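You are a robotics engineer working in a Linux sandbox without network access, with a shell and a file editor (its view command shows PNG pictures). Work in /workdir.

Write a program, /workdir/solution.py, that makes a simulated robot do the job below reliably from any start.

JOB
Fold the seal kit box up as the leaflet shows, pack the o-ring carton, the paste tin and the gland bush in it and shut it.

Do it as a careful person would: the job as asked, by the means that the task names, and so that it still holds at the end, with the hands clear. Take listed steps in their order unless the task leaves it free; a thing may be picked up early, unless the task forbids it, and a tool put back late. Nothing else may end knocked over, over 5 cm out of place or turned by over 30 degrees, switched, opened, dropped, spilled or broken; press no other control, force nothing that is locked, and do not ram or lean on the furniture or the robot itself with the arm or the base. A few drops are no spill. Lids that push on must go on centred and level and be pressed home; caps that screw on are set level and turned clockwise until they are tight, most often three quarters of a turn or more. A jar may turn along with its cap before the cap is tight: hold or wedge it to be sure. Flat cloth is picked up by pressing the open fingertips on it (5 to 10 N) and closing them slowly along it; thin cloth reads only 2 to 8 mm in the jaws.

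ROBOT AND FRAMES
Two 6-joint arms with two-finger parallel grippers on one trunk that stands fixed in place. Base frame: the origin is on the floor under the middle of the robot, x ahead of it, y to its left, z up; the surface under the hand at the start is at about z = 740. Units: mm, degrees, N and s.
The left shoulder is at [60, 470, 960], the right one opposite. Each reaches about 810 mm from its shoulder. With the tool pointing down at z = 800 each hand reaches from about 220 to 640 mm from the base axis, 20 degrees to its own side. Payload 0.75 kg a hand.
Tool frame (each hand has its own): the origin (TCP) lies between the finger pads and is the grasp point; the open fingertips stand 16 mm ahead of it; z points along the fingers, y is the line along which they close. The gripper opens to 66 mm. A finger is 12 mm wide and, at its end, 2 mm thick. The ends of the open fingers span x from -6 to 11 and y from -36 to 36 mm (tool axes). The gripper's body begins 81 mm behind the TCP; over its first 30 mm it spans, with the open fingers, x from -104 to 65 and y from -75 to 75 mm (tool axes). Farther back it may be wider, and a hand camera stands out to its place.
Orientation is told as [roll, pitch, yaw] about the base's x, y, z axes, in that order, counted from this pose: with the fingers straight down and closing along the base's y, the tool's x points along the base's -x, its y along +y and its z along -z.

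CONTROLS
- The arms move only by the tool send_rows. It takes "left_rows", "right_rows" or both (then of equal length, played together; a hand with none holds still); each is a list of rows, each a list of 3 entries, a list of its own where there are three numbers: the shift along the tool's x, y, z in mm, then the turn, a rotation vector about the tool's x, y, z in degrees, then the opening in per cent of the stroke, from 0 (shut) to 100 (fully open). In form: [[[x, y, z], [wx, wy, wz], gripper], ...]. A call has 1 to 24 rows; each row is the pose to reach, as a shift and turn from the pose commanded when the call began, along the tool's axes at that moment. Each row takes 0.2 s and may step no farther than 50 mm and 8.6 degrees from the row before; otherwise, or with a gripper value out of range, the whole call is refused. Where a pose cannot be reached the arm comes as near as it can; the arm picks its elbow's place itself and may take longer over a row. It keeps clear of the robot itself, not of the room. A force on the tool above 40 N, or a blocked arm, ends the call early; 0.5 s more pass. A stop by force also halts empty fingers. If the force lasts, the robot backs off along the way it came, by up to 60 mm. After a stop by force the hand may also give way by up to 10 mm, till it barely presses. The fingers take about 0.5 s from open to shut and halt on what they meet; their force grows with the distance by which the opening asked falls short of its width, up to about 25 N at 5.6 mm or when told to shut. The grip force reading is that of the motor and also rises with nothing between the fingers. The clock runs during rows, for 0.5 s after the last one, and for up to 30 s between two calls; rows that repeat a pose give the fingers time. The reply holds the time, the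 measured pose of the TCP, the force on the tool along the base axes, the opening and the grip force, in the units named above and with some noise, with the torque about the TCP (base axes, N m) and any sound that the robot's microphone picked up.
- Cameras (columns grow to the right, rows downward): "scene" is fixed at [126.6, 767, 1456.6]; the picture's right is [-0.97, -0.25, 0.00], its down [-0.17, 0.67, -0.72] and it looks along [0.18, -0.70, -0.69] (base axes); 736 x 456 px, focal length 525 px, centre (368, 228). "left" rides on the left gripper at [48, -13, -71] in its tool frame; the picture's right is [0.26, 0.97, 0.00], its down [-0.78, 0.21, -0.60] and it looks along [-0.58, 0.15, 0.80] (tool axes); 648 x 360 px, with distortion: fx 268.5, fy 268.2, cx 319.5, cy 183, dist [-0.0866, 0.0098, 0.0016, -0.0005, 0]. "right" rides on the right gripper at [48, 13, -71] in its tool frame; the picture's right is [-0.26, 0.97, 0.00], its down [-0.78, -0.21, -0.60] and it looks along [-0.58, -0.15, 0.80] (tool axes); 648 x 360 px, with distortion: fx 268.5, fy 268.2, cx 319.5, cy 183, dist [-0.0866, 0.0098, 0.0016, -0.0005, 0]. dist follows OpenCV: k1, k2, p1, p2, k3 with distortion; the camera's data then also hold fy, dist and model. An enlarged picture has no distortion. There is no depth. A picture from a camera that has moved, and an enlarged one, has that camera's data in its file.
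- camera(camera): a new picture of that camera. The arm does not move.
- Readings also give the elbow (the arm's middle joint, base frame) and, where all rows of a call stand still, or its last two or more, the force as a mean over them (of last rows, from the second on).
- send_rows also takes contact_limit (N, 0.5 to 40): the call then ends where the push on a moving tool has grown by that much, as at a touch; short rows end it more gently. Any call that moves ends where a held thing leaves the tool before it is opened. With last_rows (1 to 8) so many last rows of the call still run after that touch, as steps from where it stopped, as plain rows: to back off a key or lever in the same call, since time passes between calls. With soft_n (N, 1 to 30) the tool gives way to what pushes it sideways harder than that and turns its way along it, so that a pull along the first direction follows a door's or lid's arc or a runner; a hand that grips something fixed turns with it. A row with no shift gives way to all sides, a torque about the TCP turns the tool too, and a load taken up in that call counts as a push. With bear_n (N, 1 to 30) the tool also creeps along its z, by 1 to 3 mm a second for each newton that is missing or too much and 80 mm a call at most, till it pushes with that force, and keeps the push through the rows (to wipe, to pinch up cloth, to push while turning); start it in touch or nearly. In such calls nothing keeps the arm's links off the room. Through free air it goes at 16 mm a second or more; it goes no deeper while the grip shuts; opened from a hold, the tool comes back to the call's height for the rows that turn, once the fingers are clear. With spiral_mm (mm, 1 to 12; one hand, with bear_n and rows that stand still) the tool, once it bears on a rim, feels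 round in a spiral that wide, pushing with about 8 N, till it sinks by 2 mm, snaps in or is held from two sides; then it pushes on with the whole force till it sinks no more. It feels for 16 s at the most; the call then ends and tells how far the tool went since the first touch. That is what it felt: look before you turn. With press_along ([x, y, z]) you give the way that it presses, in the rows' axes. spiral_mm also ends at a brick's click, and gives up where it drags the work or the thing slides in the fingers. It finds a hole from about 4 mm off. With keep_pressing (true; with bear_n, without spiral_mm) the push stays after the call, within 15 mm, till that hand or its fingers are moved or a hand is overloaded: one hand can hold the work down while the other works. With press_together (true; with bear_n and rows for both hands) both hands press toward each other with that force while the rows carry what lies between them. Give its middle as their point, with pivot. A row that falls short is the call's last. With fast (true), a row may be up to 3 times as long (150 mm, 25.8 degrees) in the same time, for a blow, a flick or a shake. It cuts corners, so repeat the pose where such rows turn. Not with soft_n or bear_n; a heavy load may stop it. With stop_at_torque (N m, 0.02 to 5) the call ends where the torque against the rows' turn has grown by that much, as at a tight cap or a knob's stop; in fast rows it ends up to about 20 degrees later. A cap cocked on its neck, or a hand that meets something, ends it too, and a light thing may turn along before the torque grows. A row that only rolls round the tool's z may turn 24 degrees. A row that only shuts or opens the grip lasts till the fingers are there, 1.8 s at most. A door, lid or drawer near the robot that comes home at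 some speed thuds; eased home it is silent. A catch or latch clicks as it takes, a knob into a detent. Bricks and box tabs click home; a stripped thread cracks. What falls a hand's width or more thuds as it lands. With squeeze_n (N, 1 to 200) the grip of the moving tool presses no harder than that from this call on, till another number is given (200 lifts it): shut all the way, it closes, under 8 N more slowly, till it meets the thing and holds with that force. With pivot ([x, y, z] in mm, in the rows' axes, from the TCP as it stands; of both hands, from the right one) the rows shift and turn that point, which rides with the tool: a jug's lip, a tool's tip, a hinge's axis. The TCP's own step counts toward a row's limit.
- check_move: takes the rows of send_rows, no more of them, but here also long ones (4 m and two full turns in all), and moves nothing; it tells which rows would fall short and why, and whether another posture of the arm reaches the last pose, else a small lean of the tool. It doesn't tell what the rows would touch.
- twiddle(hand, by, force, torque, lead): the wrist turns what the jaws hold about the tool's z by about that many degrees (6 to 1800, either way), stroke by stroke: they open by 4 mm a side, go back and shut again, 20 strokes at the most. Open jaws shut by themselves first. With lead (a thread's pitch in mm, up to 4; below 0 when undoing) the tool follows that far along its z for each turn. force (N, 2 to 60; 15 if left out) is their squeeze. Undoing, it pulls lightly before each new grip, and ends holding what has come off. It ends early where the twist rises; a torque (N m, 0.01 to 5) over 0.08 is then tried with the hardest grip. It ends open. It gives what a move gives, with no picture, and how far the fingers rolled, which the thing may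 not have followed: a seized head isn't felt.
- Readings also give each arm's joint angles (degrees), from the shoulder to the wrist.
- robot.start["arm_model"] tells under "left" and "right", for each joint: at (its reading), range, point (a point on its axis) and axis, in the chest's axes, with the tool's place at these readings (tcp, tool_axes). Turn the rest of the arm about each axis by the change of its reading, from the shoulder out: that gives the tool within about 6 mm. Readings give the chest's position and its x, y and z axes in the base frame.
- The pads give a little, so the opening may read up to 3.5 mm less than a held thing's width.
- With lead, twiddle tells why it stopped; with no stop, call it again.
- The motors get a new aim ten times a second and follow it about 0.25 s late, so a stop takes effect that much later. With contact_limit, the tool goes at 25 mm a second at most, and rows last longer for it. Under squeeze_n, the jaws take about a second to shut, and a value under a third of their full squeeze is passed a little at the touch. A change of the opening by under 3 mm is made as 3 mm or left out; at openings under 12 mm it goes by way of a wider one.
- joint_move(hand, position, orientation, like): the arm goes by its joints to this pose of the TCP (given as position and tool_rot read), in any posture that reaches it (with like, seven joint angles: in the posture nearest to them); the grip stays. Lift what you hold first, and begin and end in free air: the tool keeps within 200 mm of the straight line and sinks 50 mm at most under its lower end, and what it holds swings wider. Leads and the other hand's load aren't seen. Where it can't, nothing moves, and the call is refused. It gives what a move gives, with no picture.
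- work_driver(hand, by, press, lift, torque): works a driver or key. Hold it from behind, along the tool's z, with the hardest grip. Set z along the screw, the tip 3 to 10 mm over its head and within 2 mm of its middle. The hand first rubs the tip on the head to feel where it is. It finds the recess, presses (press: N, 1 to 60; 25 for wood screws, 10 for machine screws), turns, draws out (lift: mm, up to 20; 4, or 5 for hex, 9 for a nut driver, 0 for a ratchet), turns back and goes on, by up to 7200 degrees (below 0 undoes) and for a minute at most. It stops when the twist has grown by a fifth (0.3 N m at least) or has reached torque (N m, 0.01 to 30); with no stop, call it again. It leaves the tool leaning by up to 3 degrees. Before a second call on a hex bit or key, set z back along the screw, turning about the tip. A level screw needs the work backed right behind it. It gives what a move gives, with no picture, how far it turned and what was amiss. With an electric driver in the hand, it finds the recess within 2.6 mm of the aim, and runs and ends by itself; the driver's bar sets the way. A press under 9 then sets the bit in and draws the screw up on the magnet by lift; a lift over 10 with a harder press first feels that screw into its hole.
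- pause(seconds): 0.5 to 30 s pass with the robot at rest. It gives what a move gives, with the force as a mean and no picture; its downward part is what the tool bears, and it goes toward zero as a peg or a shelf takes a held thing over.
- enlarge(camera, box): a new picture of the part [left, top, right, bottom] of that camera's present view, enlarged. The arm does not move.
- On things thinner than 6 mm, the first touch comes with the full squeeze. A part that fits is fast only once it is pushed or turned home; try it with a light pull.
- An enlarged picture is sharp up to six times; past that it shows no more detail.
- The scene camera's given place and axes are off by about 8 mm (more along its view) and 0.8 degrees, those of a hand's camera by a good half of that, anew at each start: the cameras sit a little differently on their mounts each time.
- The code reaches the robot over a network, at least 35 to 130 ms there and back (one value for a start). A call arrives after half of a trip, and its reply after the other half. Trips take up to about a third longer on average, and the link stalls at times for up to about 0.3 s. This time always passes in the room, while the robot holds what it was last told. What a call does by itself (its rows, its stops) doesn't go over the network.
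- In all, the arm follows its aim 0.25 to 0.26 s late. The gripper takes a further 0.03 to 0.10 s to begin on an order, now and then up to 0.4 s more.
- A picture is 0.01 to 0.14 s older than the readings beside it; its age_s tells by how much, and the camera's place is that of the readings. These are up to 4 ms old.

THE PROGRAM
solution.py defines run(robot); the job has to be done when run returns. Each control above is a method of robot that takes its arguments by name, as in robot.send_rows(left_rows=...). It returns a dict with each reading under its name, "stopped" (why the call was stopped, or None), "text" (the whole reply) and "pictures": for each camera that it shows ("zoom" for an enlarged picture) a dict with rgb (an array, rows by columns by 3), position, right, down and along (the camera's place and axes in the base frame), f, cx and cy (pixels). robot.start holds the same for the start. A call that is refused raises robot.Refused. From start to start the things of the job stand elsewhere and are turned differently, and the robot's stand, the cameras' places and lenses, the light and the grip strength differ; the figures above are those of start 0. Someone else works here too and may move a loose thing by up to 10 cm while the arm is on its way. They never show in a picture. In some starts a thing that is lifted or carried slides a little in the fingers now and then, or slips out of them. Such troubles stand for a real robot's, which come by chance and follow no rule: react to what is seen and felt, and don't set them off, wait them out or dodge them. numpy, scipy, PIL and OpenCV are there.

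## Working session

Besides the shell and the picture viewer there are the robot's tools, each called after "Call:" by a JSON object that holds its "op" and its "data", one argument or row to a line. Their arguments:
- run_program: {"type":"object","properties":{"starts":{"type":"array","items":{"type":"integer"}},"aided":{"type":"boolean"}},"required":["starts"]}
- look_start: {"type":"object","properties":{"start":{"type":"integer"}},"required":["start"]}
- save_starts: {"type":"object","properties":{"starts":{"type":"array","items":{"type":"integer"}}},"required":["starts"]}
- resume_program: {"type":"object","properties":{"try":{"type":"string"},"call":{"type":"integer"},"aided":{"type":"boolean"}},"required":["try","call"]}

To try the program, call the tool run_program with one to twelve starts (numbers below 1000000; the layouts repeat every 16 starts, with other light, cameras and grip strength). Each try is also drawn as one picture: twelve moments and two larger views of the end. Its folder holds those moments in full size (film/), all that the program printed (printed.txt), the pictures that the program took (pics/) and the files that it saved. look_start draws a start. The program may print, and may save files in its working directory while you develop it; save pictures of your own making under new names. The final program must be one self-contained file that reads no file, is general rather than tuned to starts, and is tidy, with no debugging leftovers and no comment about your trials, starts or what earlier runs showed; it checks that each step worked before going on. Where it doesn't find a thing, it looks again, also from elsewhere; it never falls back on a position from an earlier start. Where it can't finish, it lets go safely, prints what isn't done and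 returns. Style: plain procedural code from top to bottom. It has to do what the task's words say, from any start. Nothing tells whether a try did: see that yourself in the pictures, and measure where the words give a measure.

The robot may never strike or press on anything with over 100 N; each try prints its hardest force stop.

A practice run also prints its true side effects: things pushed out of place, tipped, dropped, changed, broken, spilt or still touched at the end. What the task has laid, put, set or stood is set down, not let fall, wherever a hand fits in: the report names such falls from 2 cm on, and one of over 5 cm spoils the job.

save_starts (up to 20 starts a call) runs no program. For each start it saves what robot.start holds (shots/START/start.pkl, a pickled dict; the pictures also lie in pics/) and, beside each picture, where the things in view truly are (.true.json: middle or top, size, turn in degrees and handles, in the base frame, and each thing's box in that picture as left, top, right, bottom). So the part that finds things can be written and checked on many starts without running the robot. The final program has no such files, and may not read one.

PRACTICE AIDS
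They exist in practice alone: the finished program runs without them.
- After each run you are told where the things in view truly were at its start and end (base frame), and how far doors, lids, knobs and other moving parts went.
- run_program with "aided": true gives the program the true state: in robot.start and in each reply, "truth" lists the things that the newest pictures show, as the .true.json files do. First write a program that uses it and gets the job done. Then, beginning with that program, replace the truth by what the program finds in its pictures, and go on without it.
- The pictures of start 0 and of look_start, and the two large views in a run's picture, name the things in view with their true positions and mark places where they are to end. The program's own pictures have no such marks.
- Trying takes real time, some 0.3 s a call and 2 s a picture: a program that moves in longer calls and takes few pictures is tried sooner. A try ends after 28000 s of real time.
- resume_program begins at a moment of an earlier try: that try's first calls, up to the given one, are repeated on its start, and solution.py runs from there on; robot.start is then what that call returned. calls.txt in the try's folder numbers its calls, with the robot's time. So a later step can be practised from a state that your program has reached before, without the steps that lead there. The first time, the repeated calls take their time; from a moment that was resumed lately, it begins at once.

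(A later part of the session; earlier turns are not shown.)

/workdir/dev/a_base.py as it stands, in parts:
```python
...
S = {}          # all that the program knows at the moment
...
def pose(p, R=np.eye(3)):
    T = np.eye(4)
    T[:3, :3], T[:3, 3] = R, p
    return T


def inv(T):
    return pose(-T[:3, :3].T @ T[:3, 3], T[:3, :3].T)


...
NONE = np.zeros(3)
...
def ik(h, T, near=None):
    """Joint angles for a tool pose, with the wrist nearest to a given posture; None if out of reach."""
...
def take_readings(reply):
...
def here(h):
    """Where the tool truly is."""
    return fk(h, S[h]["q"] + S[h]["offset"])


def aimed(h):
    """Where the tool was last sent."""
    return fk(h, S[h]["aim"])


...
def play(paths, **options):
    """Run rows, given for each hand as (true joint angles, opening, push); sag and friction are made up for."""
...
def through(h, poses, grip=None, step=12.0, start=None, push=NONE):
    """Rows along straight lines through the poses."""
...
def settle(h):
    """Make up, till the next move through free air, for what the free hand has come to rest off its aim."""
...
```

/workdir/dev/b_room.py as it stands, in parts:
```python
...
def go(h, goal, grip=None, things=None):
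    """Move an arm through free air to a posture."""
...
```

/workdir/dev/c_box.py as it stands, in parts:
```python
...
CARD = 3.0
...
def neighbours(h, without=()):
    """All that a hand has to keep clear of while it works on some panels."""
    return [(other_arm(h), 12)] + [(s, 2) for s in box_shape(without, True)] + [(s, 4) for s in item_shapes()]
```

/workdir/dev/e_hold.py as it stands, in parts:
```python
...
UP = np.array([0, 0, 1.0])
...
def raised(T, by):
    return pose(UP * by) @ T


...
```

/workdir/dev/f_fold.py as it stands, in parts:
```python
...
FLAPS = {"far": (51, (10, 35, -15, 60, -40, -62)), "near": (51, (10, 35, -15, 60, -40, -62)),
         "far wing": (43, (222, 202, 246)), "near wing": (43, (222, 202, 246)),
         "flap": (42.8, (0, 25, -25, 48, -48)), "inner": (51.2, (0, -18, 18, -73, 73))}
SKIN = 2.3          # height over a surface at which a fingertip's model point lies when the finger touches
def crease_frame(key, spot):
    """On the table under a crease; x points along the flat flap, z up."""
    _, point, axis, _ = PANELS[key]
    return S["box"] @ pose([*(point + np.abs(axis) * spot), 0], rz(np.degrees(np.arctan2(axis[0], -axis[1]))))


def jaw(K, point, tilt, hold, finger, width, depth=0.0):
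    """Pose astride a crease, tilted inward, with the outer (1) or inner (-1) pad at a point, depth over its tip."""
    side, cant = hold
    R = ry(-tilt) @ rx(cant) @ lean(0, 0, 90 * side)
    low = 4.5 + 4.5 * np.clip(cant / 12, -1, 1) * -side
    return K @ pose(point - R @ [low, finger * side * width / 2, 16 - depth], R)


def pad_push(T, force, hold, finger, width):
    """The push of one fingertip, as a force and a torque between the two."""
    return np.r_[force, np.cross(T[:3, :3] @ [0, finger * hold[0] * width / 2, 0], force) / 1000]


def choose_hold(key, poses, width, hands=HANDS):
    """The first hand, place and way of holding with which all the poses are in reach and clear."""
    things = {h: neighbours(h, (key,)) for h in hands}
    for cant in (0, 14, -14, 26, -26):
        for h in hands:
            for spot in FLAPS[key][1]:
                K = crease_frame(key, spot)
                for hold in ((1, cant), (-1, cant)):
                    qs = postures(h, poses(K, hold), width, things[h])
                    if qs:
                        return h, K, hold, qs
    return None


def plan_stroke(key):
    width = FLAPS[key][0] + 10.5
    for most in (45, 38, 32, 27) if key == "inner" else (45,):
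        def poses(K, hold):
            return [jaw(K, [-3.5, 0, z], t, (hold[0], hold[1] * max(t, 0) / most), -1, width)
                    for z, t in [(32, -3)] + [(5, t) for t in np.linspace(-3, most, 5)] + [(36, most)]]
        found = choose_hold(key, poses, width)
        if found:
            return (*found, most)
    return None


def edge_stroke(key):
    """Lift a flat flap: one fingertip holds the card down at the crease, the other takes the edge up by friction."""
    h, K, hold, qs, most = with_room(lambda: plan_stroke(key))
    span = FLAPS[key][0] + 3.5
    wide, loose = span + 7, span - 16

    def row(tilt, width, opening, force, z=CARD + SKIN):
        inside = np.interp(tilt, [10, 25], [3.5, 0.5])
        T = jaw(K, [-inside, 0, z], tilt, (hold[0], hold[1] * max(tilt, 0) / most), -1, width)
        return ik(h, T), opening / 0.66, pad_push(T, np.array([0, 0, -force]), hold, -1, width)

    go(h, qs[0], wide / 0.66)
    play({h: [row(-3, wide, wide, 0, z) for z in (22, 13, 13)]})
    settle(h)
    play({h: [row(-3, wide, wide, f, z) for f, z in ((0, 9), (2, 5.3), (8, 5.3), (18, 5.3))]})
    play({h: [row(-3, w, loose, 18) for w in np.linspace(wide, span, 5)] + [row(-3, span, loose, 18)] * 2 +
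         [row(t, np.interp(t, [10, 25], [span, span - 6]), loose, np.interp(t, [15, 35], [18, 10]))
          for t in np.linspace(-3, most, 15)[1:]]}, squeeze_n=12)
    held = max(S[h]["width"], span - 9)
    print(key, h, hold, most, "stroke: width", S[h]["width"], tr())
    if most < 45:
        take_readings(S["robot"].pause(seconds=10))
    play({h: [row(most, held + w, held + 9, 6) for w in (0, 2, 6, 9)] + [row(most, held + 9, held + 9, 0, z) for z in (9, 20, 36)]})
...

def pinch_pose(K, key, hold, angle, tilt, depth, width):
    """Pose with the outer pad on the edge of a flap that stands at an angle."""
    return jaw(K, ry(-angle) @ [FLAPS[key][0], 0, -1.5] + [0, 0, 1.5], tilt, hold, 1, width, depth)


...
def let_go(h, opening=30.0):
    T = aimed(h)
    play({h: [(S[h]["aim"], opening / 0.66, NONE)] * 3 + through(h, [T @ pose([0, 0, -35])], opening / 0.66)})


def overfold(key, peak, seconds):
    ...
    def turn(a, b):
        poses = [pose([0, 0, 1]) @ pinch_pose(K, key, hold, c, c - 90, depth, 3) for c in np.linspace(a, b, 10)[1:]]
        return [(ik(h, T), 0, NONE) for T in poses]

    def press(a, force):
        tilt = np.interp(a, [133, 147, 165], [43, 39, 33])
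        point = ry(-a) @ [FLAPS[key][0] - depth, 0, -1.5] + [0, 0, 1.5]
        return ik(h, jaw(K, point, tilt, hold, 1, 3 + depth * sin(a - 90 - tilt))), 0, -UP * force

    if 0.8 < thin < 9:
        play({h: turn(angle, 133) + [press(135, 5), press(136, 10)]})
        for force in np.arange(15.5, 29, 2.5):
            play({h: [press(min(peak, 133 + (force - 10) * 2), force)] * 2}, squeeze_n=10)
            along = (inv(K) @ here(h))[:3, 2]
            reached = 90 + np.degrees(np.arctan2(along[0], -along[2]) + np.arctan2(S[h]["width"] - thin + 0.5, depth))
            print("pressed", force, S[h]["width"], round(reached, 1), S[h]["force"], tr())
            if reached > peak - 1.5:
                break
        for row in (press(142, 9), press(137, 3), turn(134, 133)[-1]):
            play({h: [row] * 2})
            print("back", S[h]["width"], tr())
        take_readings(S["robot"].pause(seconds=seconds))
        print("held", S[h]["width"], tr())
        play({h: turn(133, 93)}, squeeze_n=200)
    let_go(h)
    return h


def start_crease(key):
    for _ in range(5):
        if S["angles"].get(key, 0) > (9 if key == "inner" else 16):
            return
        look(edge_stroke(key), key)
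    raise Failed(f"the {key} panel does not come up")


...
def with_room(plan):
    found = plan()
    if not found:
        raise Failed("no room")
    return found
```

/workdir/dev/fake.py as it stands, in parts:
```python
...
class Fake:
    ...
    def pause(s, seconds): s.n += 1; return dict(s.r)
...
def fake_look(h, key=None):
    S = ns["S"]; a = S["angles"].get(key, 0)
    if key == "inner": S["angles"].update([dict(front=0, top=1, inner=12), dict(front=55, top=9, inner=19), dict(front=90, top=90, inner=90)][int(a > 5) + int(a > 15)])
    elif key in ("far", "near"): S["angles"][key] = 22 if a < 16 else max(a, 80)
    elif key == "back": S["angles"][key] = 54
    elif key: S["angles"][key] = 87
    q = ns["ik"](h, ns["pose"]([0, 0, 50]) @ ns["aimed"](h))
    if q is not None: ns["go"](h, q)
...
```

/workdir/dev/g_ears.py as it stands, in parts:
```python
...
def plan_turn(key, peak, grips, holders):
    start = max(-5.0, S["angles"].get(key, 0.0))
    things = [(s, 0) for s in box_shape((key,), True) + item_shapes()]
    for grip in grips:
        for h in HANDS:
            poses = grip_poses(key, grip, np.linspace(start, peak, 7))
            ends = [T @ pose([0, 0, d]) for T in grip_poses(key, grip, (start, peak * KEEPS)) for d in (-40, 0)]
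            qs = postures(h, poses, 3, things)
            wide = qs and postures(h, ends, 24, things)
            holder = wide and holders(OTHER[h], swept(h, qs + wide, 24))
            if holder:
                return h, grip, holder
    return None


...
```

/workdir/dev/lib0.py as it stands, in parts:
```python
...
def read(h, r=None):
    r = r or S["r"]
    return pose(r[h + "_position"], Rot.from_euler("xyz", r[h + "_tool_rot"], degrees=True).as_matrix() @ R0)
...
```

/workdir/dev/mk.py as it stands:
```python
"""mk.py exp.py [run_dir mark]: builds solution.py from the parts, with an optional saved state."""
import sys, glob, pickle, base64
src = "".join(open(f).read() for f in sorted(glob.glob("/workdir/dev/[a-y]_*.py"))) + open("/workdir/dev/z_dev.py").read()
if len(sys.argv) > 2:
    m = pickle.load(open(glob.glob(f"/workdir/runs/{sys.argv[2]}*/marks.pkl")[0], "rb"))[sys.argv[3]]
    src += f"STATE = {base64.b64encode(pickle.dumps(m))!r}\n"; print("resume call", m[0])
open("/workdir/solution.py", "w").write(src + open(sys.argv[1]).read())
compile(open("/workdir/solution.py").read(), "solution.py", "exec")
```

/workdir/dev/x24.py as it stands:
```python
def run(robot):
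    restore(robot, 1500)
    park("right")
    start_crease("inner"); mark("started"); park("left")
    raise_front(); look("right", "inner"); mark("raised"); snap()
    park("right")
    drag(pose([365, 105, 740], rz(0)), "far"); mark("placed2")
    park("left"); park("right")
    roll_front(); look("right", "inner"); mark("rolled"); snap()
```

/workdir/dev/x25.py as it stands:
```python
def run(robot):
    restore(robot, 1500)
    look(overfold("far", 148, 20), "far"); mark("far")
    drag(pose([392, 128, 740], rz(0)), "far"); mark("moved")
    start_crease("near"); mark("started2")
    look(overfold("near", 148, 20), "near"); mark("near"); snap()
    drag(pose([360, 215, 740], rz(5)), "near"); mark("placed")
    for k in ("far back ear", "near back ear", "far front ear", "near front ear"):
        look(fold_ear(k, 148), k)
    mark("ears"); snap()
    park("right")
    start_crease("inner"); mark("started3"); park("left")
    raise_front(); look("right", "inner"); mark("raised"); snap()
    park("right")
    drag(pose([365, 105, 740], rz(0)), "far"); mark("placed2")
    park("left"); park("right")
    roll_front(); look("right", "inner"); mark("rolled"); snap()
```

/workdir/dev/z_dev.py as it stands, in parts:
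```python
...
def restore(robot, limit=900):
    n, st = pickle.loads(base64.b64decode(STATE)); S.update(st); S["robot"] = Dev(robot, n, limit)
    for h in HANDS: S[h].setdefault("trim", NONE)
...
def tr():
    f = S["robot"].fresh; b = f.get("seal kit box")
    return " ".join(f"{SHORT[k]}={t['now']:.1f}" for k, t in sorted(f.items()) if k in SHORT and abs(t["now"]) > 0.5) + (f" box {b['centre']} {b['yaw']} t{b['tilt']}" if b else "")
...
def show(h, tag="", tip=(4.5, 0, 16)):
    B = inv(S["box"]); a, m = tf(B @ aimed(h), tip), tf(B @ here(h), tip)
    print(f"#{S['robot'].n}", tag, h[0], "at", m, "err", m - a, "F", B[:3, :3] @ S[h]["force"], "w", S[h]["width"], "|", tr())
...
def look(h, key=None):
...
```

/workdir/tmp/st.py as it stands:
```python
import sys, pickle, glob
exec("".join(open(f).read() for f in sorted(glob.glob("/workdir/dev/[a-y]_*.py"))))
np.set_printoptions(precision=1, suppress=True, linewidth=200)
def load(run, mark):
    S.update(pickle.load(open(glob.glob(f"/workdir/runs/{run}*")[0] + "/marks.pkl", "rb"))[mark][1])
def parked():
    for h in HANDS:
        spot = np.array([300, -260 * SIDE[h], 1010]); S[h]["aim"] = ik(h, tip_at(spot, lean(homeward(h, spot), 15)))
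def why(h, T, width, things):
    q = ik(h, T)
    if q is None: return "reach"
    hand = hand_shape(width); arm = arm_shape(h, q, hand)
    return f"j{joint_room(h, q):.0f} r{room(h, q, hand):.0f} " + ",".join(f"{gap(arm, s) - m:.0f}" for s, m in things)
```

```bash
cd /workdir; python3 - <<'E'
s=open('dev/f_fold.py').read()
old=s[s.index("    if 0.8 < thin < 9:"):s.index("def start_crease")]
new='''    if 0.8 < thin < 9:
        play({h: turn(angle, 133) + [press(135, 5), press(136, 10)]})
        force, waited = 16.0, 0
        for _ in range(20):
            play({h: [press(peak, force)] * 2}, squeeze_n=10)
            along = (inv(K) @ here(h))[:3, 2]
            short = peak - 90 - np.degrees(np.arctan2(along[0], -along[2]) + np.arctan2(S[h]["width"] - thin + 0.5, depth))
            print("pressed", round(force, 1), S[h]["width"], round(peak - short, 1), S[h]["force"], tr())
            if waited >= seconds:
                break
            if short < 1.5 or force > 26:
                force -= 3 * (waited == 0)
                waited += 3
                take_readings(S["robot"].pause(seconds=1 if waited == 3 else 2.5))
            force = np.clip(force + np.clip(1.2 * short, -4, 3), 2, 28)
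        for row in (press(142, force / 2), press(137, 1), turn(134, 133)[-1]):
            play({h: [row] * 2})
        play({h: turn(133, 93)}, squeeze_n=200)
    let_go(h)
    return h


'''
s=s.replace(old,new)
open('dev/f_fold.py','w').write(s)
s=open('dev/g_ears.py').read()
s=s.replace('max(-5.0, S["angles"].get(key, 0.0))','S["angles"].get(key, 0.0)')
open('dev/g_ears.py','w').write(s)
E
sed -i 's/overfold("far", 148, 20)/overfold("far", 148, 18)/; s/overfold("near", 148, 20)/overfold("near", 148, 18)/' dev/x25.py
python3 dev/mk.py dev/x25.py 042 started; timeout 200 python3 dev/fake.py 12 2>&1 | tail -2
```

```text
resume call 14
  snap 195  box [312.0, 55.0, 741.0] -3.0 t0
calls 181
```

Call:
{"op": "resume_program", "data": {
  "try": "042_start12",
  "call": 14,
  "aided": true
}}

```text
start 12: the program crashed; ended at 467 s after 167 calls; force stops 0; side effects: none; picture: runs/045_start12/film.png
truly, at the start (base frame, mm): seal kit box middle [312.0, 55.0, 741.0], turned -3.0 degrees; o-ring carton middle [492.0, -113.0, 750.0], turned -86.0 degrees; seal kit box inside top [312.0, 57.0, 743.0], turned -3.0 degrees; paste tin middle [343.0, -240.0, 749.0], turned -52.0 degrees; gland bush middle [261.0, -166.0, 750.0], turned -93.0 degrees; jack ram middle [432.0, -407.0, 820.0], turned -90.0 degrees; seal kit box inner wall middle [302.0, -109.0, 741.0], turned to -0.0 degrees (shut 90.0, open 0.0); seal kit box wall top middle [304.0, -81.0, 741.0], turned to -0.0 degrees (shut 90.0, open 0.0); wiper ring middle [344.0, -409.0, 769.0], turned -90.0 degrees; seal kit box right front ear middle [417.0, -58.0, 741.0], turned to -0.0 degrees (shut 90.0, open 0.0); seal kit box front wall middle [306.0, -52.0, 741.0], turned to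 -0.0 degrees (shut 90.0, open 0.0); seal kit box left side middle [200.0, 62.0, 741.0], turned to -0.0 degrees (shut 90.0, open 0.0); seal kit box back wall middle [318.0, 162.0, 741.0], turned to -0.0 degrees (shut 90.0, open 0.0); oil tank middle [512.0, -417.0, 808.0], turned -90.0 degrees; seal kit box left front ear middle [194.0, -46.0, 741.0], turned to -0.0 degrees (shut 90.0, open 0.0); seal kit box left back ear middle [206.0, 168.0, 741.0], turned to 0.0 degrees (shut 90.0, open 0.0)
truly, at the end (base frame, mm): seal kit box middle [356.0, 216.0, 742.0], turned 6.0 degrees; o-ring carton middle [492.0, -113.0, 750.0], turned -86.0 degrees; seal kit box inside top [356.0, 217.0, 743.0], turned 6.0 degrees; paste tin middle [343.0, -240.0, 749.0], turned -52.0 degrees; gland bush middle [261.0, -166.0, 750.0], turned -93.0 degrees; seal kit box left front ear middle [306.0, 132.0, 768.0], turned to 89.0 degrees (shut 90.0, open 0.0); seal kit box left side middle [269.0, 207.0, 768.0], turned to 89.0 degrees (shut 90.0, open 0.0); seal kit box right front ear middle [421.0, 143.0, 769.0], turned to 88.7 degrees (shut 90.0, open 0.0); seal kit box front wall middle [366.0, 109.0, 742.0], turned to -1.0 degrees (shut 90.0, open 0.0); seal kit box wall top middle [369.0, 80.0, 742.0], turned to 0.4 degrees (shut 90.0, open 0.0); seal kit box inner wall middle [372.0, 52.0, 742.0], turned to 0.4 degrees (shut 90.0, open 0.0); seal kit box left back ear middle [290.0, 289.0, 767.0], turned to 88.4 degrees (shut 90.0, open 0.0); seal kit box right side middle [443.0, 224.0, 768.0], turned to 88.2 degrees (shut 90.0, open 0.0); seal kit box right back ear middle [407.0, 300.0, 768.0], turned to 88.4 degrees (shut 90.0, open 0.0); seal kit box back wall middle [345.0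, 322.0, 742.0], turned to 0.3 degrees (shut 90.0, open 0.0); jack ram middle [432.0, -407.0, 820.0], turned -90.0 degrees
truly, parts that move: seal kit box inner wall turns from 90 (shut) to 0 (open) degrees: -0 at the start, -0 to 2.2 on the way, 0.4 at the end; seal kit box wall top turns from 90 (shut) to 0 (open) degrees: -0 at the start, -0 to 1.1 on the way, 0.4 at the end; seal kit box right front ear turns from 90 (shut) to 0 (open) degrees: -0 at the start, -30.1 to 148.4 on the way, 88.7 at the end; seal kit box front wall turns from 90 (shut) to 0 (open) degrees: -0 at the start, -4.3 to 0.7 on the way, -1 at the end; seal kit box left side turns from 90 (shut) to 0 (open) degrees: -0 at the start, -0 to 150.7 on the way, 89 at the end; seal kit box back wall turns from 90 (shut) to 0 (open) degrees: -0 at the start, -1 to 0.7 on the way, 0.3 at the end; seal kit box left front ear turns from 90 (shut) to 0 (open) degrees: -0 at the start, -38.6 to 148.7 on the way, 89 at the end; seal kit box left back ear turns from 90 (shut) to 0 (open) degrees: 0 at the start, -39 to 147.9 on the way, 88.4 at the end
ced call 108
far back ear left pinched 1.8 nearF=-19.6 near=89.2 farB=-14.1 farF=-14.4 far=88.0 box [358.0, 215.0, 741.0] 5.0 t0
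held 1.8 nearB=-19.9 nearF=-19.6 near=89.2 farB=147.9 farF=-14.4 far=87.1 box [358.0, 215.0, 742.0] 5.0 t0
look 124 box [358.4 215.2] 5.1 {'near': 89.2, 'near front ear': -19.6, 'far front ear': -14.3, 'near back ear': -19.9, 'far': 87.3, 'far back ear': 88.4}
near back ear left pinched 1.8 nearB=-20.6 nearF=-19.6 near=89.0 farF=-14.3 far=87.3 box [358.0, 215.0, 741.0] 5.0 t0
held 1.8 nearB=147.9 nearF=-19.6 near=89.4 farB=88.4 farF=-14.3 far=87.2 box [358.0, 215.0, 742.0] 5.0 t0
look 146 box [358.2 215.2] 5.1 {'near': 89.1, 'near front ear': -19.6, 'far front ear': -14.3, 'near back ear': 88.5, 'far': 87.2, 'far back ear': 88.4}
far front ear left pinched 1.8 nearB=88.5 nearF=-19.6 near=89.1 farB=88.4 farF=-14.1 far=87.7 box [358.0, 215.0, 742.0] 5.0 t0
held 1.8 back=0.7 front=-4.3 inner=2.2 nearB=88.4 nearF=-19.5 near=89.1 farB=88.4 farF=148.4 far=88.0 top=1.1 box [356.0, 216.0, 743.0] 6.0 t1
look 164 box [356.  215.8] 5.6 {'near': 89.1, 'near front ear': -19.5, 'far front ear': 88.8, 'near back ear': 88.4, 'far': 88.2, 'far back ear': 88.4}
near front ear left pinched 2.0 front=-1.0 nearB=88.4 nearF=-20.1 near=88.1 farB=88.4 farF=88.8 far=88.2 box [356.0, 216.0, 742.0] 6.0 t0
held 1.8 front=-3.4 inner=1.9 nearB=88.4 nearF=148.7 near=88.3 farB=88.4 farF=88.7 far=88.2 top=0.9 box [356.0, 216.0, 743.0] 6.0 t1
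look 179 box [356.  215.7] 5.5 {'near': 89.0, 'near front ear': 89.0, 'far front ear': 88.7, 'near back ear': 88.4, 'far': 88.2, 'far back ear': 88.4}
MARK ears call 179
  snap 180 front=-1.0 nearB=88.4 nearF=89.0 near=89.0 farB=88.4 farF=88.7 far=88.2 box [356.0, 216.0, 742.0] 6.0 t0
Traceback (most recent call last):
  File "solution.py", line 988, in run
    start_crease("inner"); mark("started3"); park("left")
    ~~~~~~~~~~~~^^^^^^^^^
  File "solution.py", line 680, in start_crease
    look(edge_stroke(key), key)
         ~~~~~~~~~~~^^^^^
  File "solution.py", line 572, in edge_stroke
    h, K, hold, qs, most = with_room(lambda: plan_stroke(key))
                           ~~~~~~~~~^^^^^^^^^^^^^^^^^^^^^^^^^^
  File "solution.py", line 699, in with_room
    raise Failed("no room")
<run_path>.Failed: no room
```

```bash
cd /workdir; head -34 runs/045_start12/printed.txt | cut -c1-150; cat > tmp/w1.py <<'E'
exec(open("/workdir/tmp/st.py").read())
load("045", "ears"); parked()
for hold in ((1, 0), (-1, 0)):
    K = crease_frame("inner", 0)
    print(hold, [why("left", jaw(K, [-3.5, 0, 5], t, hold, -1, 61.7), 61.7, neighbours("left", ("inner",))) for t in (-3, 10, 20, 27, 32, 38, 45)])
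E
python3 tmp/w1.py
```

```text
far pinch: width 2.0 depth 14 far=79.5 box [311.0, 56.0, 742.0] -2.0 t0
pressed 16.0 4.2 140.3 [ 1.3  0.6 23.8] farB=-5.3 farF=-5.3 far=140.3 box [308.0, 55.0, 741.0] -1.0 t0
pressed 19.0 5.2 143.4 [ 1.5 -1.3 23.1] farB=-14.7 farF=-14.5 far=143.9 box [308.0, 55.0, 741.0] -1.0 t0
pressed 22.0 5.7 145.2 [ 1.3 -3.3 26.1] farB=-18.9 farF=-18.7 far=145.3 box [308.0, 55.0, 741.0] -1.0 t0
pressed 25.0 6.5 148.0 [ 0.1  2.2 28.9] farB=-23.9 farF=-23.7 far=147.4 box [308.0, 55.0, 741.0] -1.0 t0
pressed 22.0 6.8 149.0 [ 1.2 -0.2 17.2] farB=-30.6 farF=-30.1 far=148.9 box [308.0, 55.0, 741.0] -1.0 t0
pressed 20.8 6.8 148.9 [ 0.4  0.1 15.5] farB=-30.4 farF=-29.9 far=148.3 box [308.0, 55.0, 741.0] -1.0 t0
pressed 19.7 6.8 148.9 [-2.   4.7 15.7] farB=-30.2 farF=-29.7 far=148.3 box [308.0, 55.0, 741.0] -1.0 t0
pressed 18.6 6.5 147.8 [-1.2  3.3 15.1] farB=-29.3 farF=-28.8 far=147.8 box [308.0, 55.0, 741.0] -1.0 t0
pressed 18.8 6.2 146.8 [-0.8  0.7 16. ] farB=-27.9 farF=-27.8 far=147.2 box [308.0, 55.0, 741.0] -1.0 t0
pressed 20.2 6.6 148.3 [ 0.5 -0.8 18.4] farB=-28.1 farF=-27.8 far=148.1 box [308.0, 55.0, 741.0] -1.0 t0
look 42 box [311.1  56.6] -2.0 {'far front ear': -14.5, 'far': 88.3, 'far back ear': -14.9}
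MARK far call 42
far pinch: width 1.8 depth 14 farB=-14.9 farF=-14.5 far=88.2 box [309.0, 57.0, 741.0] -2.0 t0
look 50 box [390.7 128.4] 0.6 {'far front ear': -14.5, 'far': 87.5, 'far back ear': -14.9}
MARK moved call 50
near left (1, 0) 45 stroke: width 39.5 near=7.6 farB=-14.9 far=87.5 box [389.0, 128.0, 741.0] 1.0 t0
look 61 box [392.8 126.6] 0.6 {'near': 7.6, 'far front ear': -14.5, 'far': 87.5, 'far back ear': -14.8}
near left (1, 0) 45 stroke: width 47.2 near=56.1 farB=-14.8 far=87.5 box [391.0, 127.0, 741.0] 1.0 t0
look 70 box [392.9 126.4] 0.9 {'near': 23.7, 'far front ear': -14.5, 'far': 87.5, 'far back ear': -14.8}
MARK started2 call 70
near pinch: width 2.0 depth 14 back=0.6 near=78.1 farB=-14.8 far=87.4 box [392.0, 126.0, 744.0] 1.0 t2
pressed 16.0 4.3 140.9 [ 2.9 -1.4 23.8] nearB=-5.9 nearF=-5.8 near=140.6 farB=-14.8 farF=-14.4 far=87.4 box [393.0, 129.0, 741.0] 1.0 t0
pressed 19.0 4.8 142.3 [ 1.8 -0.2 24.8] nearB=-13.3 nearF=-13.2 near=143.6 farB=-14.8 farF=-14.4 far=87.4 box [393.0, 129.0, 741.0] 1.0 t0
pressed 22.0 5.5 144.8 [ 3.2 -0.4 27.8] nearB=-19.5 nearF=-19.3 near=145.8 farB=-14.8 farF=-14.4 far=87.4 box [393.0, 129.0, 741.0] 1.0 t0
pressed 25.0 6.2 147.3 [-3.   1.9 30.3] nearB=-26.8 nearF=-26.5 near=148.2 farB=-14.8 farF=-14.4 far=87.4 box [393.0, 129.0, 741.0] 1.0 t0
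pressed 22.9 6.5 148.3 [ 2.8 -1.5 21.2] nearB=-33.3 nearF=-32.9 near=149.7 farB=-14.8 farF=-14.4 far=87.4 box [393.0, 129.0, 741.0] 1.0 t0
pressed 22.5 6.8 149.4 [-2.   2.6 20.5] nearB=-35.6 nearF=-35.2 near=150.0 farB=-14.8 farF=-14.4 far=87.4 box [393.0, 129.0, 741.0] 1.0 t0
pressed 20.9 6.9 149.6 [ 3.9 -2.6 15.4] nearB=-38.7 nearF=-38.2 near=150.7 farB=-14.8 farF=-14.4 far=87.4 box [393.0, 129.0, 741.0] 1.0 t0
pressed 19.0 6.8 149.3 [-5.1  4.4 13.1] nearB=-38.6 nearF=-38.1 near=150.1 farB=-14.8 farF=-14.4 far=87.4 box [393.0, 129.0, 741.0] 1.0 t0
pressed 17.5 6.8 149.2 [-4.2  3.8 11. ] nearB=-38.5 nearF=-38.0 near=150.2 farB=-14.8 farF=-14.4 far=87.4 box [393.0, 129.0, 741.0] 1.0 t0
pressed 16.1 6.8 149.2 [-5.5  5.3 11. ] nearB=-38.0 nearF=-37.5 near=149.9 farB=-14.8 farF=-14.4 far=87.4 box [393.0, 129.0, 741.0] 1.0 t0
look 99 box [392.8 128. ] 0.6 {'near': 90.0, 'near front ear': -19.6, 'far front ear': -14.4, 'near back ear': -19.9, 'far': 87.4, 'far back ear': -14
MARK near call 99
(1, 0) ['j19 r78 214,30,96,183,146', 'j27 r75 263,17,112,210,166', 'j25 r63 277,6,123,220,177', 'j17 r53 290,-2,129,225,184', 'j1 r46 298,-4,132,229,187', 'j11 r37 308,-4,136,233,191', 'j20 r25 322,-4,142,239,197']
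(-1, 0) ['j18 r78 217,30,96,183,147', 'j26 r75 263,17,112,210,166', 'j26 r63 277,6,123,220,177', 'j20 r53 290,-2,129,225,184', 'j17 r46 298,-4,132,229,187', 'j17 r37 308,-4,136,233,191', 'j20 r25 322,-4,142,239,197']
```

```bash
cd /workdir; python3 - <<'E'
s=open('dev/f_fold.py').read()
old=s[s.index("def plan_stroke"):s.index("def pinch_pose")]
new='''def plan_stroke(key):
    width = FLAPS[key][0] + 10.5

    def poses(K, hold):
        return [jaw(K, [-3.5, 0, z], t, (hold[0], hold[1] * max(t, 0) / 45), -1, width)
                for z, t in ((32, -3), (5, -3), (5, 9), (5, 21), (5, 33), (5, 45), (36, 45))]
    return choose_hold(key, poses, width)


def edge_stroke(key):
    """Lift a flat flap: one fingertip holds the card down at the crease, the other takes the edge up by friction."""
    h, K, hold, qs = with_room(lambda: plan_stroke(key))
    span = FLAPS[key][0] + 3.5
    wide, loose = span + 7, span - 16

    def row(tilt, width, opening, force, z=CARD + SKIN):
        inside = np.interp(tilt, [10, 25], [3.5, 0.5])
        T = jaw(K, [-inside, 0, z], tilt, (hold[0], hold[1] * max(tilt, 0) / 45), -1, width)
        return ik(h, T), opening / 0.66, pad_push(T, np.array([0, 0, -force]), hold, -1, width)

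    go(h, qs[0], wide / 0.66)
    play({h: [row(-3, wide, wide, 0, z) for z in (22, 13, 13)]})
    settle(h)
    play({h: [row(-3, wide, wide, f, z) for f, z in ((0, 9), (2, 5.3), (8, 5.3), (18, 5.3))]})
    play({h: [row(-3, w, loose, 18) for w in np.linspace(wide, span, 5)] + [row(-3, span, loose, 18)] * 2 +
         [row(t, np.interp(t, [10, 25], [span, span - 6]), loose, np.interp(t, [15, 35], [18, 10]))
          for t in np.linspace(-3, 45, 15)[1:]]}, squeeze_n=12)
    held = max(S[h]["width"], span - 9)
    print(key, h, hold, "stroke: width", S[h]["width"], tr())
    play({h: [row(45, held + w, held + 9, 6) for w in (0, 2, 6, 9)] + [row(45, held + 9, held + 9, 0, z) for z in (9, 20, 36)]})
    return h


'''
s=s.replace(old,new)
s=s.replace("things = {h: neighbours(h, (key,)) for h in hands}","""yielding = (key, "far front ear", "near front ear") if key == "inner" else (key,)
    things = {h: neighbours(h, yielding) for h in hands}""")
s=s.replace('(9 if key == "inner" else 16)','16').replace("force -= 3 * (waited == 0)","force -= 5 * (waited == 0)")
open('dev/f_fold.py','w').write(s)
E
sed -i 's/\[dict(front=0, top=1, inner=12), dict(front=55, top=9, inner=19)/[dict(front=0, top=1, inner=19), dict(front=55, top=9, inner=22)/; s/int(a > 15)\]/int(a > 20)]/' dev/fake.py
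python3 dev/mk.py dev/x24.py 045 ears; timeout 200 python3 dev/fake.py 12 2>&1 | tail -2
```

```text
resume call 179
  snap 224  box [312.0, 55.0, 741.0] -3.0 t0
calls 45
```

Call:
{"op": "resume_program", "data": {
  "try": "045_start12",
  "call": 179,
  "aided": true
}}

```text
start 12: the program ran to its end; ended at 616 s after 60 calls; force stops 0; side effects: none; picture: runs/046_start12/film.png
truly, at the start (base frame, mm): seal kit box middle [312.0, 55.0, 741.0], turned -3.0 degrees; o-ring carton middle [492.0, -113.0, 750.0], turned -86.0 degrees; seal kit box inside top [312.0, 57.0, 743.0], turned -3.0 degrees; paste tin middle [343.0, -240.0, 749.0], turned -52.0 degrees; gland bush middle [261.0, -166.0, 750.0], turned -93.0 degrees; jack ram middle [432.0, -407.0, 820.0], turned -90.0 degrees; seal kit box inner wall middle [302.0, -109.0, 741.0], turned to -0.0 degrees (shut 90.0, open 0.0); seal kit box wall top middle [304.0, -81.0, 741.0], turned to -0.0 degrees (shut 90.0, open 0.0); wiper ring middle [344.0, -409.0, 769.0], turned -90.0 degrees; seal kit box right front ear middle [417.0, -58.0, 741.0], turned to -0.0 degrees (shut 90.0, open 0.0); seal kit box front wall middle [306.0, -52.0, 741.0], turned to -0.0 degrees (shut 90.0, open 0.0); seal kit box left side middle [200.0, 62.0, 741.0], turned to -0.0 degrees (shut 90.0, open 0.0); seal kit box back wall middle [318.0, 162.0, 741.0], turned to -0.0 degrees (shut 90.0, open 0.0); oil tank middle [512.0, -417.0, 808.0], turned -90.0 degrees; seal kit box left front ear middle [194.0, -46.0, 741.0], turned to -0.0 degrees (shut 90.0, open 0.0); seal kit box left back ear middle [206.0, 168.0, 741.0], turned to 0.0 degrees (shut 90.0, open 0.0)
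truly, at the end (base frame, mm): seal kit box middle [362.0, 104.0, 742.0], turned 0.0 degrees; o-ring carton middle [492.0, -113.0, 750.0], turned -86.0 degrees; seal kit box inside top [362.0, 106.0, 743.0], turned 0.0 degrees; paste tin middle [343.0, -240.0, 749.0], turned -52.0 degrees; gland bush middle [261.0, -166.0, 750.0], turned -93.0 degrees; seal kit box right back ear middle [421.0, 183.0, 768.0], turned to 87.7 degrees (shut 90.0, open 0.0); seal kit box back wall middle [362.0, 211.0, 741.0], turned to -0.0 degrees (shut 90.0, open 0.0); seal kit box right side middle [450.0, 104.0, 767.0], turned to 88.0 degrees (shut 90.0, open 0.0); seal kit box left back ear middle [304.0, 183.0, 768.0], turned to 88.2 degrees (shut 90.0, open 0.0); seal kit box left side middle [275.0, 104.0, 767.0], turned to 88.9 degrees (shut 90.0, open 0.0); seal kit box inner wall middle [362.0, 12.0, 801.0], turned to 70.2 degrees (shut 90.0, open 0.0); seal kit box right front ear middle [420.0, 25.0, 768.0], turned to 88.2 degrees (shut 90.0, open 0.0); seal kit box wall top middle [362.0, -9.0, 785.0], turned to 28.1 degrees (shut 90.0, open 0.0); seal kit box front wall middle [362.0, 7.0, 762.0], turned to 52.1 degrees (shut 90.0, open 0.0); seal kit box left front ear middle [305.0, 25.0, 768.0], turned to 89.0 degrees (shut 90.0, open 0.0); seal kit box lid middle [362.0, 313.0, 741.0], turned to 0.0 degrees (shut 90.0, open 0.0)
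truly, parts that move: seal kit box inner wall turns from 90 (shut) to 0 (open) degrees: -0 at the start, -0 to 122.6 on the way, 70.2 at the end; seal kit box wall top turns from 90 (shut) to 0 (open) degrees: -0 at the start, -0.3 to 57.7 on the way, 28.1 at the end; seal kit box right front ear turns from 90 (shut) to 0 (open) degrees: -0 at the start, -30.1 to 148.4 on the way, 88.2 at the end; seal kit box front wall turns from 90 (shut) to 0 (open) degrees: -0 at the start, -4.3 to 90.6 on the way, 52.1 at the end; seal kit box left side turns from 90 (shut) to 0 (open) degrees: -0 at the start, -0 to 150.7 on the way, 88.9 at the end; seal kit box back wall turns from 90 (shut) to 0 (open) degrees: -0 at the start, -1 to 0.7 on the way, -0 at the end; seal kit box left front ear turns from 90 (shut) to 0 (open) degrees: -0 at the start, -38.6 to 148.7 on the way, 89 at the end; seal kit box left back ear turns from 90 (shut) to 0 (open) degrees: 0 at the start, -39 to 147.9 on the way, 88.2 at the end
farB=88.2 farF=89.3 far=88.8 top=8.2 box [358.0, 217.0, 741.0] 3.0 t0
look 209 box [357.6 216.5] 3.2 {'near': 88.7, 'near front ear': 89.0, 'far front ear': 88.8, 'near back ear': 88.2, 'front': 50.0, 'inner': 20.5, 'far': 88.8, 'far back ear': 88.2}
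MARK raised call 209
  snap 210 front=50.0 inner=20.5 nearB=88.2 nearF=89.0 near=88.7 farB=88.2 farF=88.8 far=88.8 top=1.4 box [358.0, 217.0, 742.0] 3.0 t0
far pinch: width 1.8 depth 14 front=49.9 inner=20.5 nearB=88.2 nearF=88.9 near=88.7 farB=88.2 farF=88.8 far=88.8 top=1.4 box [355.0, 217.0, 742.0] 3.0 t0
look 220 box [362.3 103.7] 0.2 {'near': 88.7, 'near front ear': 88.9, 'far front ear': 88.7, 'near back ear': 88.2, 'front': 49.5, 'inner': 20.5, 'far': 87.8, 'far back ear': 88.2}
MARK placed2 call 220
over front=90.5 inner=24.1 nearB=88.2 nearF=90.0 near=88.7 farB=87.9 farF=90.0 far=87.8 top=3.6 box [362.0, 104.0, 741.0] 0.0 t0 [-3.2 -9.6  0.8]
over front=90.5 inner=45.3 nearB=88.2 nearF=90.1 near=88.7 farB=87.9 farF=90.1 far=87.8 top=14.7 box [362.0, 104.0, 741.0] 0.0 t0 [ -5.1 -11.1   4. ]
over front=90.5 inner=49.1 nearB=88.2 nearF=90.1 near=88.7 farB=87.9 farF=90.1 far=87.8 top=38.1 box [362.0, 104.0, 741.0] 0.0 t0 [-3.  -9.6  8.3]
  snap 229 front=90.5 inner=49.1 nearB=88.2 nearF=90.1 near=88.7 farB=87.9 farF=90.1 far=87.8 top=38.3 box [362.0, 104.0, 741.0] 0.0 t0
MARK over call 229
down front=90.5 inner=58.6 nearB=88.2 nearF=90.2 near=88.7 farB=87.9 farF=90.2 far=87.8 top=43.9 box [362.0, 104.0, 741.0] 0.0 t0 [ -4.4 -11.2   7.6] 37.1
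down front=90.5 inner=89.7 nearB=88.2 nearF=90.2 near=88.7 farB=87.9 farF=90.2 far=87.8 top=46.9 box [362.0, 104.0, 741.0] 0.0 t0 [ -3.6 -11.3   8.1] 26.7
down front=90.2 inner=122.1 nearB=88.2 nearF=89.7 near=88.6 farB=87.7 farF=89.7 far=87.7 top=39.8 box [362.0, 104.0, 741.0] 0.0 t0 [-2.  -8.8  6.1] 18.5
down front=90.5 inner=122.6 nearB=88.2 nearF=89.9 near=88.7 farB=87.7 farF=89.9 far=87.9 top=50.7 box [362.0, 104.0, 741.0] 0.0 t0 [3.  8.4 2.1] 11.7
clamp front=90.6 inner=121.6 nearB=88.2 nearF=90.0 near=88.9 farB=87.7 farF=90.0 far=88.0 top=57.7 box [362.0, 104.0, 741.0] 0.0 t0 [ 2.2  2.  -0.6] 7.9
MARK clamp call 234
look 238 box [362.1 104. ] -0.0 {'near': 88.9, 'near front ear': 89.0, 'far front ear': 88.2, 'near back ear': 88.2, 'front': 52.1, 'top': 28.1, 'inner': 70.2, 'far': 88.0, 'far back ear': 87.7}
MARK rolled call 238
  snap 239 front=52.1 inner=70.2 nearB=88.2 nearF=89.0 near=88.9 farB=87.7 farF=88.2 far=88.0 top=28.1 box [362.0, 104.0, 742.0] 0.0 t0
```

```bash
cd /workdir; cat > dev/x27.py <<'E'
def run(robot):
    restore(robot, 900); h = "right"
    T = aimed(h)
    for sq in (10, 16, 200):
        play({h: [(S[h]["aim"], 16 / .66, NONE)] * 3 + through(h, [raised(T, 20)], 16 / .66, step=5)})
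        print("up", tr())
        q = S[h]["aim"]
        play({h: [(q, 0, NONE)] * 6}, squeeze_n=sq); show(h, f"sq{sq}")
        for k, f in enumerate((8, 14, 20, 25)):
            play({h: [(ik(h, raised(T, 20 - 3 * k)), 0, -UP * f)] * 3}); show(h, f"f{f}")
        play({h: [(S[h]["aim"], 0, NONE)] * 3})
    play({h: [(S[h]["aim"], 50, NONE)] * 4 + through(h, [T @ pose([0, 0, -70])], 50)})
    look(h, "inner")
E
python3 dev/mk.py dev/x27.py 046 clamp; timeout 200 python3 dev/fake.py 12 2>&1 | tail -2
```

```text
resume call 234
#254 f25 r at [  4. -77.  28.] err [ 0.  0. -0.] F [-1.1 -0.3 -0.3] w 2.0 |  box [312.0, 55.0, 741.0] -3.0 t0
calls 23
```

Call:
{"op": "resume_program", "data": {
  "try": "046_start12",
  "call": 234,
  "aided": true
}}

```text
start 12: the program ran to its end; ended at 646 s after 24 calls; force stops 0; side effects: kit box is still touched; picture: runs/047_start12/film.png
truly, at the start (base frame, mm): seal kit box middle [312.0, 55.0, 741.0], turned -3.0 degrees; o-ring carton middle [492.0, -113.0, 750.0], turned -86.0 degrees; seal kit box inside top [312.0, 57.0, 743.0], turned -3.0 degrees; paste tin middle [343.0, -240.0, 749.0], turned -52.0 degrees; gland bush middle [261.0, -166.0, 750.0], turned -93.0 degrees; jack ram middle [432.0, -407.0, 820.0], turned -90.0 degrees; seal kit box inner wall middle [302.0, -109.0, 741.0], turned to -0.0 degrees (shut 90.0, open 0.0); seal kit box wall top middle [304.0, -81.0, 741.0], turned to -0.0 degrees (shut 90.0, open 0.0); wiper ring middle [344.0, -409.0, 769.0], turned -90.0 degrees; seal kit box right front ear middle [417.0, -58.0, 741.0], turned to -0.0 degrees (shut 90.0, open 0.0); seal kit box front wall middle [306.0, -52.0, 741.0], turned to -0.0 degrees (shut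 90.0, open 0.0); seal kit box left side middle [200.0, 62.0, 741.0], turned to -0.0 degrees (shut 90.0, open 0.0); seal kit box back wall middle [318.0, 162.0, 741.0], turned to -0.0 degrees (shut 90.0, open 0.0); oil tank middle [512.0, -417.0, 808.0], turned -90.0 degrees; seal kit box left front ear middle [194.0, -46.0, 741.0], turned to -0.0 degrees (shut 90.0, open 0.0); seal kit box left back ear middle [206.0, 168.0, 741.0], turned to 0.0 degrees (shut 90.0, open 0.0)
truly, at the end (base frame, mm): seal kit box middle [362.0, 104.0, 741.0], turned 0.0 degrees; o-ring carton middle [492.0, -113.0, 750.0], turned -86.0 degrees; seal kit box inside top [362.0, 105.0, 743.0], turned 0.0 degrees; paste tin middle [343.0, -240.0, 749.0], turned -52.0 degrees; gland bush middle [261.0, -166.0, 750.0], turned -93.0 degrees; seal kit box right back ear middle [420.0, 183.0, 768.0], turned to 87.7 degrees (shut 90.0, open 0.0); seal kit box back wall middle [362.0, 211.0, 742.0], turned to 0.1 degrees (shut 90.0, open 0.0); seal kit box right side middle [449.0, 104.0, 767.0], turned to 88.5 degrees (shut 90.0, open 0.0); seal kit box left back ear middle [304.0, 183.0, 767.0], turned to 88.2 degrees (shut 90.0, open 0.0); seal kit box left side middle [275.0, 103.0, 767.0], turned to 89.3 degrees (shut 90.0, open 0.0); seal kit box right front ear middle [420.0, 25.0, 768.0], turned to 88.4 degrees (shut 90.0, open 0.0); seal kit box inner wall middle [362.0, 14.0, 798.0], turned to 72.0 degrees (shut 90.0, open 0.0); seal kit box front wall middle [362.0, 6.0, 762.0], turned to 52.2 degrees (shut 90.0, open 0.0); seal kit box left front ear middle [305.0, 25.0, 767.0], turned to 89.0 degrees (shut 90.0, open 0.0); seal kit box wall top middle [362.0, -10.0, 785.0],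 turned to 34.2 degrees (shut 90.0, open 0.0); seal kit box lid middle [362.0, 313.0, 742.0], turned to -0.1 degrees (shut 90.0, open 0.0)
truly, parts that move: seal kit box inner wall turns from 90 (shut) to 0 (open) degrees: -0 at the start, -0 to 122.6 on the way, 72 at the end; seal kit box wall top turns from 90 (shut) to 0 (open) degrees: -0 at the start, -0.3 to 60.8 on the way, 34.2 at the end; seal kit box right front ear turns from 90 (shut) to 0 (open) degrees: -0 at the start, -0 to 96.9 on the way, 88.4 at the end; seal kit box front wall turns from 90 (shut) to 0 (open) degrees: -0 at the start, -1 to 90.6 on the way, 52.2 at the end; seal kit box left side turns from 90 (shut) to 0 (open) degrees: -0 at the start, -0 to 89.3 on the way, 89.3 at the end; seal kit box back wall turns from 90 (shut) to 0 (open) degrees: -0 at the start, -0.3 to 0.3 on the way, 0.1 at the end; seal kit box left front ear turns from 90 (shut) to 0 (open) degrees: -0 at the start, -0 to 90.2 on the way, 89 at the end; seal kit box left back ear turns from 90 (shut) to 0 (open) degrees: 0 at the start, 0 to 88.4 on the way, 88.2 at the end
 nearF=89.6 near=89.0 farB=87.7 farF=89.6 far=88.2 top=49.4 box [362.0, 104.0, 741.0] 0.0 t0
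#243 sq16 r at [ -0.9 -77.9  32.3] err [-4.9 -0.9 -4.7] F [-0.5  1.5 -6.3] w 8.6 | front=90.5 inner=121.7 nearB=88.2 nearF=90.0 near=89.1 farB=87.7 farF=90.0 far=88.2 top=56.5 box [362.0, 104.0, 741.0] 0.0 t0
#244 f8 r at [ -0.6 -78.2  32.2] err [-4.7 -1.2 -4.8] F [-0.1 -0.1  8.8] w 8.3 | front=90.5 inner=120.3 nearB=88.2 nearF=90.0 near=89.1 farB=87.7 farF=90.0 far=88.3 top=59.1 box [362.0, 104.0, 741.0] 0.0 t0
#245 f14 r at [ -0.4 -78.5  31. ] err [-4.5 -1.5 -2.9] F [-1.   0.  17.8] w 8.3 | front=90.5 inner=119.4 nearB=88.2 nearF=90.0 near=89.2 farB=87.7 farF=90.0 far=88.3 top=60.1 box [362.0, 104.0, 741.0] 0.0 t0
#246 f20 r at [ -0.3 -78.3  24.3] err [-4.3 -1.3 -6.6] F [ 1.   5.  19.2] w 8.7 | front=90.5 inner=119.1 nearB=88.2 nearF=90.0 near=89.2 farB=87.7 farF=90.0 far=88.3 top=60.4 box [362.0, 104.0, 741.0] 0.0 t0
#247 f25 r at [ -1.1 -78.8  17.3] err [ -5.1  -1.8 -10.7] F [ 2.1  3.7 19.5] w 8.7 | front=90.5 inner=118.8 nearB=88.2 nearF=90.0 near=89.2 farB=87.7 farF=90.0 far=88.3 top=60.8 box [362.0, 104.0, 741.0] 0.0 t0
up front=89.8 inner=117.8 nearB=88.2 nearF=89.6 near=89.2 farB=87.7 farF=89.6 far=88.3 top=50.4 box [362.0, 104.0, 741.0] 0.0 t0
#250 sq200 r at [  1.6 -78.4  31.6] err [-2.4 -1.4 -5.4] F [-1.9 -2.5 -1.9] w 7.9 | front=90.5 inner=121.3 nearB=88.2 nearF=90.0 near=89.3 farB=87.7 farF=90.0 far=88.4 top=58.0 box [362.0, 104.0, 741.0] 0.0 t0
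#251 f8 r at [  1.8 -78.7  31.7] err [-2.3 -1.7 -5.3] F [ 4.4 11.4  7.2] w 8.1 | front=90.5 inner=120.7 nearB=88.2 nearF=90.0 near=89.3 farB=87.7 farF=90.0 far=88.4 top=58.7 box [362.0, 104.0, 741.0] 0.0 t0
#252 f14 r at [  1.8 -78.7  31.6] err [-2.2 -1.7 -2.3] F [ 0.7  1.  18.3] w 8.1 | front=90.5 inner=120.2 nearB=88.2 nearF=90.0 near=89.3 farB=87.7 farF=90.0 far=88.4 top=59.2 box [362.0, 104.0, 741.0] 0.0 t0
#253 f20 r at [  2.  -78.6  31.7] err [-2.1 -1.6  0.7] F [-1.4 -4.6 25.4] w 8.1 | front=90.5 inner=119.7 nearB=88.2 nearF=90.0 near=89.3 farB=87.7 farF=90.0 far=88.4 top=59.7 box [362.0, 104.0, 741.0] 0.0 t0
#254 f25 r at [  2.1 -78.6  31.6] err [-1.9 -1.6  3.6] F [-4.7 -9.8 33.6] w 8.1 | front=90.5 inner=119.3 nearB=88.2 nearF=90.0 near=89.3 farB=87.7 farF=90.0 far=88.4 top=60.2 box [362.0, 104.0, 741.0] 0.0 t0
look 258 box [362.1 103.6] 0.0 {'near': 89.3, 'near front ear': 89.0, 'far front ear': 88.4, 'near back ear': 88.2, 'front': 52.2, 'top': 34.2, 'inner': 72.0, 'far': 88.5, 'far back ear': 87.7}
```

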